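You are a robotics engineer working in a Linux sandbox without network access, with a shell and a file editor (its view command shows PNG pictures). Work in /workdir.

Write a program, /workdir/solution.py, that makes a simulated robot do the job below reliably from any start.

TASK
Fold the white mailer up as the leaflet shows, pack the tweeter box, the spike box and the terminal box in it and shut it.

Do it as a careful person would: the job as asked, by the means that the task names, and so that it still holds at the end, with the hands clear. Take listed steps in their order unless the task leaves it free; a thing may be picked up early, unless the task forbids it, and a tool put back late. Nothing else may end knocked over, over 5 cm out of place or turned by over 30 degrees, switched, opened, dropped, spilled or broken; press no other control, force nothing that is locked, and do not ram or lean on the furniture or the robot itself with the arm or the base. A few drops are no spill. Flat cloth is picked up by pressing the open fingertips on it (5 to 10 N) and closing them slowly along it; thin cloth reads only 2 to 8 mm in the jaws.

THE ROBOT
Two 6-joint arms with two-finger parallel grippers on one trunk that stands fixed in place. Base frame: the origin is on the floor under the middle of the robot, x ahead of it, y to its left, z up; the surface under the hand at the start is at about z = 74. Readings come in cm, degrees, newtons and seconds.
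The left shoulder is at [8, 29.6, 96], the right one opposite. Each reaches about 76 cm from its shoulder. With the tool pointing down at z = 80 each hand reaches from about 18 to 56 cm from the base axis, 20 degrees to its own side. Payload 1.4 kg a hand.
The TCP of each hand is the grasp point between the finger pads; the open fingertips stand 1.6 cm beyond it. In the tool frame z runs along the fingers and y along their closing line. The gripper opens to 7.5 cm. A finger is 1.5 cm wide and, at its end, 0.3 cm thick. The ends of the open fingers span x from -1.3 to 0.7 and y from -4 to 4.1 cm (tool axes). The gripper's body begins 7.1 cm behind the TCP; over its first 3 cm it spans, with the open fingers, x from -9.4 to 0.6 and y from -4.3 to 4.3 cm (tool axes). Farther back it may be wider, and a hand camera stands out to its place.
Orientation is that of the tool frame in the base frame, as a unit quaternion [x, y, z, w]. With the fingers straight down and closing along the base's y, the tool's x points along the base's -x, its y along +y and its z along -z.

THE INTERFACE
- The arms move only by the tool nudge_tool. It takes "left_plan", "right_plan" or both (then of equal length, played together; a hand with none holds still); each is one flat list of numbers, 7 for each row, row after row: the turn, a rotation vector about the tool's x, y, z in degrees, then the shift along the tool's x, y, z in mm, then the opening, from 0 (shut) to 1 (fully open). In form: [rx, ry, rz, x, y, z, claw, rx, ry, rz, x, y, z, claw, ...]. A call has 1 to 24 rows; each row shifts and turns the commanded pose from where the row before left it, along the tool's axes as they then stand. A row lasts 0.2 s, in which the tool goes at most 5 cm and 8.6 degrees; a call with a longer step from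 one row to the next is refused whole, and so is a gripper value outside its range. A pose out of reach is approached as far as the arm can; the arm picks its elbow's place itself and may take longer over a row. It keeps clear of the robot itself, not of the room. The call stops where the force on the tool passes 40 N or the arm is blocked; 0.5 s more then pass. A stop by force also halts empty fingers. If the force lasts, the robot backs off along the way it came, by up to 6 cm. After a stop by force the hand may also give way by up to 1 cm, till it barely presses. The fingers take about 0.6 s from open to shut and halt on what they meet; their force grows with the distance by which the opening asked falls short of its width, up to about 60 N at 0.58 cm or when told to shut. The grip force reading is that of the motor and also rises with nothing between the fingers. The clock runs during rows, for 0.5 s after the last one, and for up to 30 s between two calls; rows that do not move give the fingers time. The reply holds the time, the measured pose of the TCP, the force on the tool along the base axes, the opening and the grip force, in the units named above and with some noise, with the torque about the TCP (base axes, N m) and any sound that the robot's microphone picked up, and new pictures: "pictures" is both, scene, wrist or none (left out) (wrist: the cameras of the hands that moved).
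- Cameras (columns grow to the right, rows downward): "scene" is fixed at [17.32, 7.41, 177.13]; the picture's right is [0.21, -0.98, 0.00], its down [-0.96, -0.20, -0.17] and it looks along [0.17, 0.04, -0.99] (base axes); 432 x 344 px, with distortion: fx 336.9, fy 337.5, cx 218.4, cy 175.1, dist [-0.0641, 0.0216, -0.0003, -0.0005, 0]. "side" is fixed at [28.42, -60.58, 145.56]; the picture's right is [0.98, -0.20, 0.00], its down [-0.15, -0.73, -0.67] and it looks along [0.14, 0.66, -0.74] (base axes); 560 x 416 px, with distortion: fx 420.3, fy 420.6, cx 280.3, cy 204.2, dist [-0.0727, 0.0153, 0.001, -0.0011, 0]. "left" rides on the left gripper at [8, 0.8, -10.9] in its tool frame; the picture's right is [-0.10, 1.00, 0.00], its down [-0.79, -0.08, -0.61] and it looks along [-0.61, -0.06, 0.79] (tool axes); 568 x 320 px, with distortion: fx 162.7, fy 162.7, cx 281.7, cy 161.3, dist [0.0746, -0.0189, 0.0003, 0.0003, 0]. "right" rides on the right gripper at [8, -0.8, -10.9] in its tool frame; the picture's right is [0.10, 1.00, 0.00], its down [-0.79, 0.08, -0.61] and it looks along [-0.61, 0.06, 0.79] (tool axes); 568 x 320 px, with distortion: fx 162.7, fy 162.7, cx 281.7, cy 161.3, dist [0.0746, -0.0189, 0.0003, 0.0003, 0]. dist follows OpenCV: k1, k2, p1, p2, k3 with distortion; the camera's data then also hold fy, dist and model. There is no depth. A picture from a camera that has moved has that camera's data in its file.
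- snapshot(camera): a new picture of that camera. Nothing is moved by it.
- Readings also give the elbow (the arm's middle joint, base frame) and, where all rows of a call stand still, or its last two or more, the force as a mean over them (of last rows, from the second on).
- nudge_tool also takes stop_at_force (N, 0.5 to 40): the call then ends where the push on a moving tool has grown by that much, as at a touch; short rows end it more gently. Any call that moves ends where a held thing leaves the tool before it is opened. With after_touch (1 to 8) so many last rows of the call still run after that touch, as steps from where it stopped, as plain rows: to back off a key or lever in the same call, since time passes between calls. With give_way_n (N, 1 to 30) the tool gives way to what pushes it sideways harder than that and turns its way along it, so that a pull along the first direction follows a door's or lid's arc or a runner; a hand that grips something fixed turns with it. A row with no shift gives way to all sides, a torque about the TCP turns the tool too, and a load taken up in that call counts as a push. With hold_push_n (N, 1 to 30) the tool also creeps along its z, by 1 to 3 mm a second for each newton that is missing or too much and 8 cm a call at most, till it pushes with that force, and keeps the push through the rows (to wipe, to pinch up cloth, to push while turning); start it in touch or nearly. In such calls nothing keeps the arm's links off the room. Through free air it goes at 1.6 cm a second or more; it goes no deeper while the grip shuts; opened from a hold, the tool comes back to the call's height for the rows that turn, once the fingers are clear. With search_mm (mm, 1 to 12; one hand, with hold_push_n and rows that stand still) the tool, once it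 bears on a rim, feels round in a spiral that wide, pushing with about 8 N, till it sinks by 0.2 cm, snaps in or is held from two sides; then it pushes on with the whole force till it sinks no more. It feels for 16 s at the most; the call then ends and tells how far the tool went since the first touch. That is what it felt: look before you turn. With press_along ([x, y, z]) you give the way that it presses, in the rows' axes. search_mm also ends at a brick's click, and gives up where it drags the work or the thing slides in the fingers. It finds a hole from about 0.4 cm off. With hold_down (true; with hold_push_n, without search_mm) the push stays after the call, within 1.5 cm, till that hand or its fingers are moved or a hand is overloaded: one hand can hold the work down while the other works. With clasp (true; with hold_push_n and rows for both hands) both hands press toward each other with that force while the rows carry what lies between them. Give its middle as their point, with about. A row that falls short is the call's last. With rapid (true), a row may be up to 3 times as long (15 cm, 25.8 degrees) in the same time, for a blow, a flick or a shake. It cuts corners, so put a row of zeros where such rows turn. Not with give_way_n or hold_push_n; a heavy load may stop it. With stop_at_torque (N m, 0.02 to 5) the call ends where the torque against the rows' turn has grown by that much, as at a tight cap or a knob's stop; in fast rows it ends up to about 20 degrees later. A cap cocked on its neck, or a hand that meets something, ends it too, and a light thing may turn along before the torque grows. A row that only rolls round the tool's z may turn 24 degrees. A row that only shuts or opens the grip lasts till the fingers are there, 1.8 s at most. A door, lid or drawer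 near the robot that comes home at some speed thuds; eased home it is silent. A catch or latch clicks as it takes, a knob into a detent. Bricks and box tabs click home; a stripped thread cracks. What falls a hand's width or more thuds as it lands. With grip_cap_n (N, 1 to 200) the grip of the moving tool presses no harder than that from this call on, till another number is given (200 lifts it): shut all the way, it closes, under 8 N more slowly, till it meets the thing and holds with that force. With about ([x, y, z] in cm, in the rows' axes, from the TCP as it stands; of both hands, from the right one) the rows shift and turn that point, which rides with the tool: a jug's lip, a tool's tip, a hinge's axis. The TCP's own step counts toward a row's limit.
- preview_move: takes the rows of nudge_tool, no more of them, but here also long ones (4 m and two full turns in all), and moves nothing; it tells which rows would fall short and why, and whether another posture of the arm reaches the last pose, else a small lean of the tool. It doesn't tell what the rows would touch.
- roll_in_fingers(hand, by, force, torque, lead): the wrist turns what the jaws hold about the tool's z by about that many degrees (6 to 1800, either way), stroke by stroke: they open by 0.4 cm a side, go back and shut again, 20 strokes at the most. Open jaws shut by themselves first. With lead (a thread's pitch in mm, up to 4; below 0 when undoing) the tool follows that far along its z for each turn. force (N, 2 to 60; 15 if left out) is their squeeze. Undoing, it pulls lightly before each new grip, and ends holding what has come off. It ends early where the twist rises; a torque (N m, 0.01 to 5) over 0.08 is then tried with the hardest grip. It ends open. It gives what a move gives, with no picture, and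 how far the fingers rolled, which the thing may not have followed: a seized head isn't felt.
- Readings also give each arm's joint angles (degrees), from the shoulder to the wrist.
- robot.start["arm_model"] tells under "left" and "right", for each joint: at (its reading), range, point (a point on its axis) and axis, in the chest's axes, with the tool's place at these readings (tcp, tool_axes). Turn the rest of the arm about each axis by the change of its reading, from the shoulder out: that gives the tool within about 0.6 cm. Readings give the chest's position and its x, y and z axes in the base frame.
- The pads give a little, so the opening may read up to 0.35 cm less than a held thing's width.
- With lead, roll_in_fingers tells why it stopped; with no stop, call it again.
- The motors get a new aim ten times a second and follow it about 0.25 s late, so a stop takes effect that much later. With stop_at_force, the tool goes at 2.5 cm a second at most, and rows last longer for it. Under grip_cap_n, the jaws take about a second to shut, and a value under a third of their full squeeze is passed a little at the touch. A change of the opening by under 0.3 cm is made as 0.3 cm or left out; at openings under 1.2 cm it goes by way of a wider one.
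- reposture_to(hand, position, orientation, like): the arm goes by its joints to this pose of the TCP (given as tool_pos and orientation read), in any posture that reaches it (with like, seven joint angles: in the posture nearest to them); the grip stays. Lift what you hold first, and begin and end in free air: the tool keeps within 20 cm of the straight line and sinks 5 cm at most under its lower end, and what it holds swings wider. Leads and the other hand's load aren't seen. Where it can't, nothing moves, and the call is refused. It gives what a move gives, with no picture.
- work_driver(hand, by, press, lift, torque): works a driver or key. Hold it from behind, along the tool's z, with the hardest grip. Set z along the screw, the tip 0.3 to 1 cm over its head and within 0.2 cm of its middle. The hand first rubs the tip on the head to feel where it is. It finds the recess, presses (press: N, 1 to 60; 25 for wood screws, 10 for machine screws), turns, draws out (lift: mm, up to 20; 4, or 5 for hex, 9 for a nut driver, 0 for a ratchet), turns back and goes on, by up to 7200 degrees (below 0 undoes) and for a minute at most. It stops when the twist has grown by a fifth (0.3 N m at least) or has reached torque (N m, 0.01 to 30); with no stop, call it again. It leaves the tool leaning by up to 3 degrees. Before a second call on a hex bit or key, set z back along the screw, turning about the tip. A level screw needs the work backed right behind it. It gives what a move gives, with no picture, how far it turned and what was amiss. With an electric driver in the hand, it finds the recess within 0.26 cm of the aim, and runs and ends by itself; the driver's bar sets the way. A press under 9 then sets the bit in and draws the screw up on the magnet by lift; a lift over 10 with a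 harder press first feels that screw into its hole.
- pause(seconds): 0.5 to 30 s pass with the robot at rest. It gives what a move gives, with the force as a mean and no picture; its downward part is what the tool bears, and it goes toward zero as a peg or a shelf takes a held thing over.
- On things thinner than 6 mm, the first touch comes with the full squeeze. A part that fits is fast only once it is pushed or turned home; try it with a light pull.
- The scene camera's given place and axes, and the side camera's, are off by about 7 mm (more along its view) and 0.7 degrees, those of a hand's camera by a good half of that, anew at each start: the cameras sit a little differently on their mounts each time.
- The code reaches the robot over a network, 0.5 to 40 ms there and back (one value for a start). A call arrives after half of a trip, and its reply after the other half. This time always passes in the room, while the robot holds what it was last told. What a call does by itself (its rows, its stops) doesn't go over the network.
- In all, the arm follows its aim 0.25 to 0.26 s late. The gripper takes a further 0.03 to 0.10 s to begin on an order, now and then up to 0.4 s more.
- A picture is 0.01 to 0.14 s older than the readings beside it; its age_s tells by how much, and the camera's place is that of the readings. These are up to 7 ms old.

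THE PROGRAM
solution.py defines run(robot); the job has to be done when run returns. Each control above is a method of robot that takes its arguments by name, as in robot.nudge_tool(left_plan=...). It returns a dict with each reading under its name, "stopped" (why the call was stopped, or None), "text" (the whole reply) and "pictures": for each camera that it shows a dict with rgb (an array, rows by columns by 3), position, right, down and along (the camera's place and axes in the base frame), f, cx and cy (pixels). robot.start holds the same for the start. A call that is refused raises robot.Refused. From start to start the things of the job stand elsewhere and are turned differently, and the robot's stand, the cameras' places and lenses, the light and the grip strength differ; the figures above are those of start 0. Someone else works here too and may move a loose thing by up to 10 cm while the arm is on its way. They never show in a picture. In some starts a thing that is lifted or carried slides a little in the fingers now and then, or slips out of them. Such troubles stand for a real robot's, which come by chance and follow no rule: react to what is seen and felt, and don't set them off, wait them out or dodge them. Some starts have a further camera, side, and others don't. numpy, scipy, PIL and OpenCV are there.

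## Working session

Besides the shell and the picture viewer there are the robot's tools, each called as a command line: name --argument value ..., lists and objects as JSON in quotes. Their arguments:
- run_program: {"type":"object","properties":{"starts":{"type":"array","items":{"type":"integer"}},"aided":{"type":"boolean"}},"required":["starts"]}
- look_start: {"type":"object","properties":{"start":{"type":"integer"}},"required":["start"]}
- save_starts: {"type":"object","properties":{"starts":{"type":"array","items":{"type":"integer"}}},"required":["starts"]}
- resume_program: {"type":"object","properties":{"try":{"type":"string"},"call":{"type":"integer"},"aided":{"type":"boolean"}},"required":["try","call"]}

Start 0 reads:
time_s: 0.0
left_tool_pos: [31.57, 23.95, 97.32]
left_orientation: [-0.001, 1.0, 0.003, 0.003]
left_force: [-0.4, -0.1, -0.3]
left_torque: [-0.02, 0.03, -0.03]
left_opening: 7.5
left_grasp_force: 0.0
left_joint angles: [11.7, 7.1, 0.0, 98.5, 74.1, 90.5, 11.8]
left_elbow: [11.1, 28.9, 122.2]
right_tool_pos: [32.65, -7.2, 95.23]
right_orientation: [-0.003, 1.0, -0.002, 0.004]
right_force: [0.5, 0.2, 0.0]
right_torque: [-0.01, 0.02, 0.02]
right_opening: 7.5
right_grasp_force: 0.1
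right_joint angles: [36.4, 25.1, 0.0, 80.1, 74.6, 90.4, 36.2]
right_elbow: [16.59, -22.2, 119.9]
chest position: [-0.02, 0.01, 96.0]
chest axes: [[1.0, 0.0, 0.0], [0.0, 1.0, 0.0], [0.0, 0.0, 1.0]]
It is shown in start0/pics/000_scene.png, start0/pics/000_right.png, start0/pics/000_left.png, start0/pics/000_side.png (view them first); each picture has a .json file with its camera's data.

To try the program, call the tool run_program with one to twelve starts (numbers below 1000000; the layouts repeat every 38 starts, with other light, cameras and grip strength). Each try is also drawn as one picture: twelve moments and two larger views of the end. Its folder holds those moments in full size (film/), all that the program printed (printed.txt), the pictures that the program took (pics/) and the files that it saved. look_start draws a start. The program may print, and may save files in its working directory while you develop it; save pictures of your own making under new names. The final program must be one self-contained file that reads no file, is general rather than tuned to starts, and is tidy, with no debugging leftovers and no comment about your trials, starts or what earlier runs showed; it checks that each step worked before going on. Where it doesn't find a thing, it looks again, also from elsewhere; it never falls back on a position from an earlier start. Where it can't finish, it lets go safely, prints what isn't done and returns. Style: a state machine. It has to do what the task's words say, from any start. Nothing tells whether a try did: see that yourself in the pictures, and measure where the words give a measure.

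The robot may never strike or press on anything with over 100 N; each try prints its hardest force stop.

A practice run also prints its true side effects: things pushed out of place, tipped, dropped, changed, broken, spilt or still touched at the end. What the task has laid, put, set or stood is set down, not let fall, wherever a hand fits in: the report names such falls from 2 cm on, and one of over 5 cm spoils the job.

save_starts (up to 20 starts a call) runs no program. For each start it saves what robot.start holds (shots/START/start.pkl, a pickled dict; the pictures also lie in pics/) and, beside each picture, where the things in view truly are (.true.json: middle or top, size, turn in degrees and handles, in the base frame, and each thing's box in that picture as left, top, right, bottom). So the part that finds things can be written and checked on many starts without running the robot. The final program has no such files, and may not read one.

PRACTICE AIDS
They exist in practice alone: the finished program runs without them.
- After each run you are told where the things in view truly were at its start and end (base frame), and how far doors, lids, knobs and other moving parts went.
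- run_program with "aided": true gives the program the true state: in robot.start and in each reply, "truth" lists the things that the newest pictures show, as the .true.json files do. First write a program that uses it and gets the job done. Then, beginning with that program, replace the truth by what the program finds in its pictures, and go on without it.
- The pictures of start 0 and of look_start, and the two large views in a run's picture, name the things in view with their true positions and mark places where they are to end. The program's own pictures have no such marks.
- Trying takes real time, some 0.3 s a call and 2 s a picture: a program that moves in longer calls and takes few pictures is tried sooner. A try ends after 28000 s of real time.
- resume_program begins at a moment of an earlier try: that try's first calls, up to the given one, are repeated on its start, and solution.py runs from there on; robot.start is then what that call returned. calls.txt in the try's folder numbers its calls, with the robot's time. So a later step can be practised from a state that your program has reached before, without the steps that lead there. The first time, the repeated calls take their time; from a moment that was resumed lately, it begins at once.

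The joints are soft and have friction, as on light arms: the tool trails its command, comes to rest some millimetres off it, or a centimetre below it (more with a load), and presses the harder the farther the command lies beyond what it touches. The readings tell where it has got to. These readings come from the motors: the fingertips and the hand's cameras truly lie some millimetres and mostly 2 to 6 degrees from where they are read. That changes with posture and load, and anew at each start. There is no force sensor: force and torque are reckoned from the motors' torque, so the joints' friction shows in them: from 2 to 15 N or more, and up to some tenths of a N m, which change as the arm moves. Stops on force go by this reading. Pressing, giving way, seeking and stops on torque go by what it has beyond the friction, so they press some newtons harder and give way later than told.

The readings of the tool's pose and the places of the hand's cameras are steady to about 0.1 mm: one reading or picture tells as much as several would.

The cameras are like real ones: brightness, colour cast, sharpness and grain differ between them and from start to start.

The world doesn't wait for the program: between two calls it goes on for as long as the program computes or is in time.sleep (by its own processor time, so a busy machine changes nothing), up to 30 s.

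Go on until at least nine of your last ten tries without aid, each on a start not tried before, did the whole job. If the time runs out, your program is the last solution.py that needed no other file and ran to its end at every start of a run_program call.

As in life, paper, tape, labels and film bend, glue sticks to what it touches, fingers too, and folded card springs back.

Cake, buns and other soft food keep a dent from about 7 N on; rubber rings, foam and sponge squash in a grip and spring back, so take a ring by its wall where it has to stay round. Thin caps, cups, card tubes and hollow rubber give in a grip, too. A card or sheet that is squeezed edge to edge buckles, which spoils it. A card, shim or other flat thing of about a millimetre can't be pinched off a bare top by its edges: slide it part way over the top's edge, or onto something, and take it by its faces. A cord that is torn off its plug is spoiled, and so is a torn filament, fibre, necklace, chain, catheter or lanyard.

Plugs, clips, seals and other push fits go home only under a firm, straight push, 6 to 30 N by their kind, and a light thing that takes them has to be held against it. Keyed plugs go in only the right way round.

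```bash
cd /workdir; ls -laR . | head -50; for f in start0/pics/*.json; do echo $f; cat $f; echo; done; nproc; free -g; python3 -V
```

```text
.:
total 16
drwxr-xr-x  4 agent agent 4096 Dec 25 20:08 .
drwxr-xr-x 22 root  root  4096 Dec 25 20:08 ..
drwxr-xr-x  2 agent agent 4096 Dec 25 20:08 pics
drwxr-xr-x  3 agent agent 4096 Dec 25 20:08 start0

./pics:
total 8
drwxr-xr-x 2 agent agent 4096 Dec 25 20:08 .
drwxr-xr-x 4 agent agent 4096 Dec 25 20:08 ..

./start0:
total 12
drwxr-xr-x 3 agent agent 4096 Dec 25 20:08 .
drwxr-xr-x 4 agent agent 4096 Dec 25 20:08 ..
drwxr-xr-x 2 agent agent 4096 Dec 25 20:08 pics

./start0/pics:
total 1224
drwxr-xr-x 2 agent agent   4096 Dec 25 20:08 .
drwxr-xr-x 3 agent agent   4096 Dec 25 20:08 ..
-rw-r--r-- 1 agent agent    273 Jan  1  1970 000_left.json
-rw-r--r-- 1 agent agent 270617 Jan  1  1970 000_left.png
-rw-r--r-- 1 agent agent    271 Jan  1  1970 000_right.json
-rw-r--r-- 1 agent agent 309020 Jan  1  1970 000_right.png
-rw-r--r-- 1 agent agent    273 Jan  1  1970 000_scene.json
-rw-r--r-- 1 agent agent 271852 Jan  1  1970 000_scene.png
-rw-r--r-- 1 agent agent    273 Jan  1  1970 000_side.json
-rw-r--r-- 1 agent agent 366730 Jan  1  1970 000_side.png
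start0/pics/000_left.json
{"position": [23.41, 24.65, 108.18], "right": [0.0972, 0.9952, 0.0069], "down": [0.783, -0.0808, 0.6167], "along": [0.6143, -0.0545, -0.7871], "f": 162.7, "cx": 281.7, "cy": 161.3, "fy": 162.7, "dist": [0.0746, -0.0189, 0.0003, 0.0003, 0], "model": "radial", "age_s": 0.05}
start0/pics/000_right.json
{"position": [24.56, -8.21, 106.08], "right": [-0.1, 0.995, -0.0043], "down": [0.7816, 0.0811, 0.6185], "along": [0.6157, 0.0585, -0.7858], "f": 162.7, "cx": 281.7, "cy": 161.3, "fy": 162.7, "dist": [0.0746, -0.0189, 0.0003, 0.0003, 0], "model": "radial", "age_s": 0.039}
start0/pics/000_scene.json
{"position": [17.32, 7.41, 177.13], "right": [0.2061, -0.9785, 0.0], "down": [-0.9643, -0.2031, -0.1696], "along": [0.166, 0.035, -0.9855], "f": 336.9, "cx": 218.4, "cy": 175.1, "fy": 337.5, "dist": [-0.0641, 0.0216, -0.0003, -0.0005, 0], "model": "radial", "age_s": 0.048}
start0/pics/000_side.json
{"position": [28.42, -60.58, 145.56], "right": [0.9793, -0.2024, 0.0], "down": [-0.1499, -0.7255, -0.6717], "along": [0.136, 0.6578, -0.7408], "f": 420.3, "cx": 280.3, "cy": 204.2, "fy": 420.6, "dist": [-0.0727, 0.0153, 0.001, -0.0011, 0], "model": "radial", "age_s": 0.03}
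2
               total        used        free      shared  buff/cache   available
Mem:               3           0           3           0           0           3
Swap:              0           0           0
Python 3.13.15
```

View /workdir/start0/pics/000_scene.png

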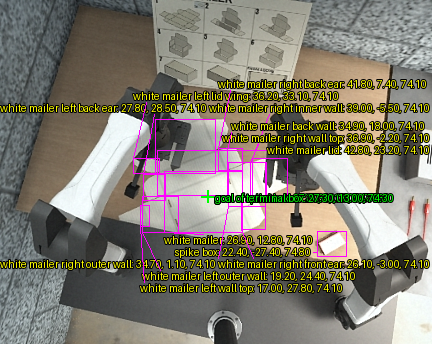

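View /workdir/start0/pics/000_side.png

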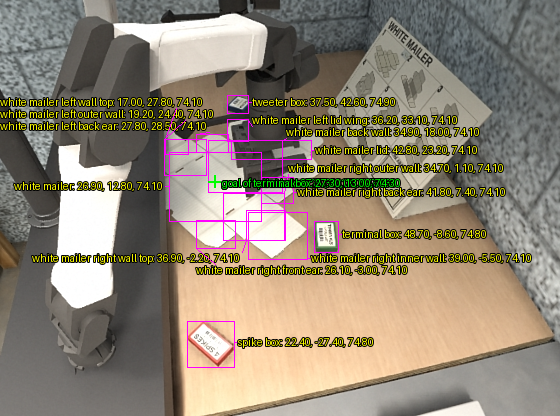

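View /workdir/start0/pics/000_left.png

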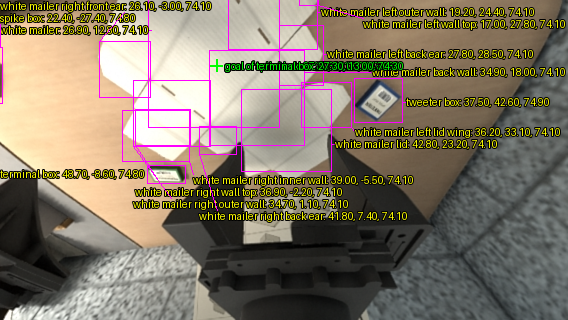

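View /workdir/start0/pics/000_right.png

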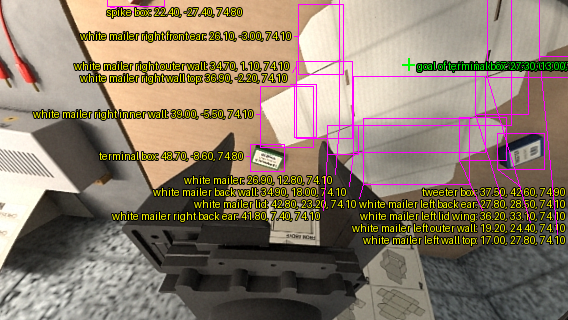

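save_starts --starts '[0,1,2,3,4,5,6,7,8,9,10,11,12,13,14,15,16,17,18,19]'

```text
shots/0: start.pkl, pics/000_scene.true.json, pics/000_right.true.json, pics/000_left.true.json, pics/000_side.true.json
shots/1: start.pkl, pics/000_scene.true.json, pics/000_right.true.json, pics/000_left.true.json, pics/000_side.true.json
shots/2: start.pkl, pics/000_scene.true.json, pics/000_right.true.json, pics/000_left.true.json, pics/000_side.true.json
shots/3: start.pkl, pics/000_scene.true.json, pics/000_right.true.json, pics/000_left.true.json, pics/000_side.true.json
shots/4: start.pkl, pics/000_scene.true.json, pics/000_right.true.json, pics/000_left.true.json, pics/000_side.true.json
shots/5: start.pkl, pics/000_scene.true.json, pics/000_right.true.json, pics/000_left.true.json, pics/000_side.true.json
shots/6: start.pkl, pics/000_scene.true.json, pics/000_right.true.json, pics/000_left.true.json, pics/000_side.true.json
shots/7: start.pkl, pics/000_scene.true.json, pics/000_right.true.json, pics/000_left.true.json, pics/000_side.true.json
shots/8: start.pkl, pics/000_scene.true.json, pics/000_right.true.json, pics/000_left.true.json, pics/000_side.true.json
shots/9: start.pkl, pics/000_scene.true.json, pics/000_right.true.json, pics/000_left.true.json, pics/000_side.true.json
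shots/10: start.pkl, pics/000_scene.true.json, pics/000_right.true.json, pics/000_left.true.json, pics/000_side.true.json
shots/11: start.pkl, pics/000_scene.true.json, pics/000_right.true.json, pics/000_left.true.json, pics/000_side.true.json
shots/12: start.pkl, pics/000_scene.true.json, pics/000_right.true.json, pics/000_left.true.json, pics/000_side.true.json
shots/13: start.pkl, pics/000_scene.true.json, pics/000_right.true.json, pics/000_left.true.json, pics/000_side.true.json
shots/14: start.pkl, pics/000_scene.true.json, pics/000_right.true.json, pics/000_left.true.json, pics/000_side.true.json
shots/15: start.pkl, pics/000_scene.true.json, pics/000_right.true.json, pics/000_left.true.json, pics/000_side.true.json
shots/16: start.pkl, pics/000_scene.true.json, pics/000_right.true.json, pics/000_left.true.json, pics/000_side.true.json
shots/17: start.pkl, pics/000_scene.true.json, pics/000_right.true.json, pics/000_left.true.json, pics/000_side.true.json
shots/18: start.pkl, pics/000_scene.true.json, pics/000_right.true.json, pics/000_left.true.json, pics/000_side.true.json
shots/19: start.pkl, pics/000_scene.true.json, pics/000_right.true.json, pics/000_left.true.json, pics/000_side.true.json
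```

```bash
cd /workdir; ls -R shots | head -40; cat shots/0/pics/*scene.true.json
```

```text
shots:
0
1
10
11
12
13
14
15
16
17
18
19
2
3
4
5
6
7
8
9

shots/0:
pics
start.pkl

shots/0/pics:
000_left.json
000_left.png
000_left.true.json
000_right.json
000_right.png
000_right.true.json
000_scene.json
000_scene.png
000_scene.true.json
000_side.json
000_side.png
000_side.true.json

{"time_s": 0.0, "things": [{"name": "white mailer", "centre": [26.9, 12.8, 74.1], "size": [20.6, 11.8, 0.3], "yaw": -57.0, "tilt": 0, "foot_top_z": [74.0, 74.3], "box": [164, 171, 242, 232]}, {"name": "tweeter box", "centre": [37.5, 42.6, 74.9], "size": [5.6, 5.6, 1.8], "yaw": -129.0, "tilt": 0, "foot_top_z": [74.0, 75.8]}, {"name": "white mailer inside", "top": [27.3, 13.0, 74.3], "size": [16.2, 9.1], "yaw": -57.0}, {"name": "spike box", "centre": [22.4, -27.4, 74.8], "size": [7.5, 4.0, 1.6], "yaw": 129.0, "tilt": 0, "foot_top_z": [74.0, 75.6], "box": [317, 231, 346, 256]}, {"name": "terminal box", "centre": [48.7, -8.6, 74.8], "size": [7.0, 4.5, 1.6], "yaw": -101.0, "tilt": 0, "foot_top_z": [74.0, 75.6]}, {"name": "white mailer right inner wall", "centre": [39.0, -5.5, 74.1], "handles": [[40.6, -7.9, 74.1]], "moves": "turns", "axis": [-0.83, -0.55, 0.0], "pivot": [37.0, -2.5, 74.1], "now": 0.0, "shut_open": [90.0, 0.0], "box": [252, 158, 287, 196]}, {"name": "white mailer right wall top", "centre": [36.9, -2.2, 74.1], "moves": "turns", "axis": [-0.83, -0.55, 0.0], "pivot": [36.7, -1.9, 74.1], "now": 0.0, "shut_open": [90.0, 0.0], "box": [250, 162, 266, 197]}, {"name": "white mailer right front ear", "centre": [26.1, -3.0, 74.1], "handles": [[27.5, -4.5, 74.1]], "moves": "turns", "axis": [-0.83, -0.55, 0.0], "pivot": [24.4, -0.9, 74.1], "now": -0.0, "shut_open": [90.0, 0.0], "box": [241, 202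, 265, 229]}, {"name": "white mailer right outer wall", "centre": [34.7, 1.1, 74.1], "moves": "turns", "axis": [-0.83, -0.55, 0.0], "pivot": [32.6, 4.1, 74.1], "now": -0.0, "shut_open": [90.0, 0.0], "box": [228, 162, 265, 206]}, {"name": "white mailer left back ear", "centre": [27.8, 28.5, 74.1], "handles": [[26.4, 30.0, 74.1]], "moves": "turns", "axis": [0.83, 0.55, 0.0], "pivot": [29.5, 26.4, 74.1], "now": 0.0, "shut_open": [90.0, 0.0], "box": [143, 174, 165, 200]}, {"name": "white mailer back wall", "centre": [34.9, 18.0, 74.1], "moves": "turns", "axis": [0.55, -0.83, 0.0], "pivot": [31.9, 16.0, 74.1], "now": -0.0, "shut_open": [90.0, 0.0], "box": [157, 150, 227, 195]}, {"name": "white mailer left lid wing", "centre": [36.2, 33.1, 74.1], "handles": [[35.5, 36.2, 74.1]], "moves": "turns", "axis": [0.83, 0.55, 0.0], "pivot": [37.5, 30.8, 74.1], "now": 0.0, "shut_open": [90.0, 0.0], "box": [133, 158, 159, 173]}, {"name": "white mailer lid", "centre": [42.8, 23.2, 74.1], "moves": "turns", "axis": [0.55, -0.83, 0.0], "pivot": [38.0, 20.0, 74.1], "now": -0.0, "shut_open": [90.0, 0.0], "box": [155, 119, 215, 173]}, {"name": "white mailer left outer wall", "centre": [19.2, 24.4, 74.1], "moves": "turns", "axis": [0.83, 0.55, 0.0], "pivot": [21.3, 21.4, 74.1], "now": -0.0, "shut_open": [90.0, 0.0], "box": [142, 196, 178, 232]}, {"name": "white mailer right back ear", "centre": [41.8, 7.4, 74.1], "handles": [[42.6, 5.5, 74.1]], "moves": "turns", "axis": [-0.83, -0.55, 0.0], "pivot": [40.5, 9.7, 74.1], "now": 0.0, "shut_open": [90.0, 0.0], "box": [218, 148, 242, 170]}, {"name": "white mailer left wall top", "centre": [17.0, 27.8, 74.1], "moves": "turns", "axis": [0.83, 0.55, 0.0], "pivot": [17.2, 27.5, 74.1], "now": 0.0, "shut_open": [90.0, 0.0], "box": [140, 205, 149, 226]}]}
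```

save_starts --starts '[20,21,22,23,24,25,26,27,28,29,30,31,32,33,34,35,36,37]'

```text
shots/20: start.pkl, pics/000_scene.true.json, pics/000_right.true.json, pics/000_left.true.json, pics/000_side.true.json
shots/21: start.pkl, pics/000_scene.true.json, pics/000_right.true.json, pics/000_left.true.json, pics/000_side.true.json
shots/22: start.pkl, pics/000_scene.true.json, pics/000_right.true.json, pics/000_left.true.json, pics/000_side.true.json
shots/23: start.pkl, pics/000_scene.true.json, pics/000_right.true.json, pics/000_left.true.json, pics/000_side.true.json
shots/24: start.pkl, pics/000_scene.true.json, pics/000_right.true.json, pics/000_left.true.json, pics/000_side.true.json
shots/25: start.pkl, pics/000_scene.true.json, pics/000_right.true.json, pics/000_left.true.json, pics/000_side.true.json
shots/26: start.pkl, pics/000_scene.true.json, pics/000_right.true.json, pics/000_left.true.json, pics/000_side.true.json
shots/27: start.pkl, pics/000_scene.true.json, pics/000_right.true.json, pics/000_left.true.json, pics/000_side.true.json
shots/28: start.pkl, pics/000_scene.true.json, pics/000_right.true.json, pics/000_left.true.json, pics/000_side.true.json
shots/29: start.pkl, pics/000_scene.true.json, pics/000_right.true.json, pics/000_left.true.json, pics/000_side.true.json
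shots/30: start.pkl, pics/000_scene.true.json, pics/000_right.true.json, pics/000_left.true.json, pics/000_side.true.json
shots/31: start.pkl, pics/000_scene.true.json, pics/000_right.true.json, pics/000_left.true.json, pics/000_side.true.json
shots/32: start.pkl, pics/000_scene.true.json, pics/000_right.true.json, pics/000_left.true.json, pics/000_side.true.json
shots/33: start.pkl, pics/000_scene.true.json, pics/000_right.true.json, pics/000_left.true.json, pics/000_side.true.json
shots/34: start.pkl, pics/000_scene.true.json, pics/000_right.true.json, pics/000_left.true.json, pics/000_side.true.json
shots/35: start.pkl, pics/000_scene.true.json, pics/000_right.true.json, pics/000_left.true.json, pics/000_side.true.json
shots/36: start.pkl, pics/000_scene.true.json, pics/000_right.true.json, pics/000_left.true.json, pics/000_side.true.json
shots/37: start.pkl, pics/000_scene.true.json, pics/000_right.true.json, pics/000_left.true.json, pics/000_side.true.json
```

```bash
cd /workdir; mkdir -p tmp; python3 -c "
import cv2,numpy as np,pickle
a=cv2.imread('shots/0/pics/000_side.png'); cv2.imwrite('tmp/a.png',cv2.resize(a,None,fx=2.5,fy=2.5,interpolation=cv2.INTER_CUBIC))
a=cv2.imread('shots/0/pics/000_scene.png'); cv2.imwrite('tmp/b.png',cv2.resize(a,None,fx=3,fy=3,interpolation=cv2.INTER_CUBIC))
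s=pickle.load(open('shots/0/start.pkl','rb'))
for k,v in s.items():
    if k!='pictures': print(k,':',v)
print({k:(list(v.keys())) for k,v in s['pictures'].items()})
"
```

```text
stopped : None
text : time_s: 0.0
left_tool_pos: [31.57, 23.95, 97.32]
left_orientation: [-0.001, 1.0, 0.003, 0.003]
left_force: [-0.4, -0.1, -0.3]
left_torque: [-0.02, 0.03, -0.03]
left_opening: 7.5
left_grasp_force: 0.0
left_joint angles: [11.7, 7.1, 0.0, 98.5, 74.1, 90.5, 11.8]
left_elbow: [11.1, 28.9, 122.2]
right_tool_pos: [32.65, -7.2, 95.23]
right_orientation: [-0.003, 1.0, -0.002, 0.004]
right_force: [0.5, 0.2, 0.0]
right_torque: [-0.01, 0.02, 0.02]
right_opening: 7.5
right_grasp_force: 0.1
right_joint angles: [36.4, 25.1, 0.0, 80.1, 74.6, 90.4, 36.2]
right_elbow: [16.59, -22.2, 119.9]
chest position: [-0.02, 0.01, 96.0]
chest axes: [[1.0, 0.0, 0.0], [0.0, 1.0, 0.0], [0.0, 0.0, 1.0]]
time_s : 0.0
left_tool_pos : [31.57, 23.95, 97.32]
left_orientation : [-0.001, 1.0, 0.003, 0.003]
left_force : [-0.4, -0.1, -0.3]
left_torque : [-0.02, 0.03, -0.03]
left_opening : 7.5
left_grasp_force : 0.0
left_joint angles : [11.7, 7.1, 0.0, 98.5, 74.1, 90.5, 11.8]
left_elbow : [11.1, 28.9, 122.2]
right_tool_pos : [32.65, -7.2, 95.23]
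right_orientation : [-0.003, 1.0, -0.002, 0.004]
right_force : [0.5, 0.2, 0.0]
right_torque : [-0.01, 0.02, 0.02]
right_opening : 7.5
right_grasp_force : 0.1
right_joint angles : [36.4, 25.1, 0.0, 80.1, 74.6, 90.4, 36.2]
right_elbow : [16.59, -22.2, 119.9]
chest position : [-0.02, 0.01, 96.0]
chest axes : [[1.0, 0.0, 0.0], [0.0, 1.0, 0.0], [0.0, 0.0, 1.0]]
arm_model : {'left': {'at': [11.66, 7.09, 0.0, 98.55, 74.13, 90.47, 11.79], 'range': [[-148.0, 173.0], [-88.0, 118.0], [0.0, 0.0], [2.0, 175.0], [-88.0, 88.0], [2.0, 178.0], [-118.0, 118.0]], 'point': [[6.0, 30.0, -4.09], [7.96, 29.59, 0.0], [7.96, 29.59, 0.0], [11.15, 28.94, 26.2], [35.84, 23.84, 25.37], [39.74, 23.04, 17.99], [35.89, 23.86, 14.44]], 'axis': [[0.0, 0.0, -1.0], [0.2021, 0.9794, 0.0], [0.0, 0.0, 0.0], [0.2021, 0.9794, 0.0], [0.2021, 0.9794, 0.0], [0.9794, -0.2021, 0.0042], [-0.0058, -0.0072, 1.0]], 'slides': [False, False, False, False, False, False, False], 'tcp': [31.57, 23.95, 1.32], 'tool_axes': [[-1.0, -0.0022, -0.0058], [-0.0023, 1.0, 0.0072], [0.0058, 0.0072, -1.0]]}, 'right': {'at': [36.44, 25.11, 0.0, 80.08, 74.55, 90.38, 36.18], 'range': [[-148.0, 173.0], [-88.0, 118.0], [0.0, 0.0], [2.0, 175.0], [-88.0, 88.0], [2.0, 178.0], [-118.0, 118.0]], 'point': [[6.0, -30.0, -4.09], [7.61, -28.81, 0.0], [7.61, -28.81, 0.0], [16.62, -22.16, 23.91], [36.9, -7.18, 23.28], [40.11, -4.81, 15.9], [36.96, -7.17, 12.35]], 'axis': [[0.0, 0.0, 1.0], [-0.594, 0.8045, 0.0], [0.0, 0.0, 0.0], [-0.594, 0.8045, 0.0], [-0.594, 0.8045, 0.0], [-0.8045, -0.594, -0.0047], [0.0077, -0.0026, -1.0]], 'slides': [False, False, False, False, False, False, False], 'tcp': [32.66, -7.22, -0.78], 'tool_axes': [[-1.0, -0.0046, -0.0077], [-0.0046, 1.0, -0.0027], [0.0077, -0.0026, -1.0]]}}
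{'scene': ['position', 'right', 'down', 'along', 'f', 'cx', 'cy', 'fy', 'dist', 'model', 'age_s', 'rgb'], 'right': ['position', 'right', 'down', 'along', 'f', 'cx', 'cy', 'fy', 'dist', 'model', 'age_s', 'rgb'], 'left': ['position', 'right', 'down', 'along', 'f', 'cx', 'cy', 'fy', 'dist', 'model', 'age_s', 'rgb'], 'side': ['position', 'right', 'down', 'along', 'f', 'cx', 'cy', 'fy', 'dist', 'model', 'age_s', 'rgb']}
```

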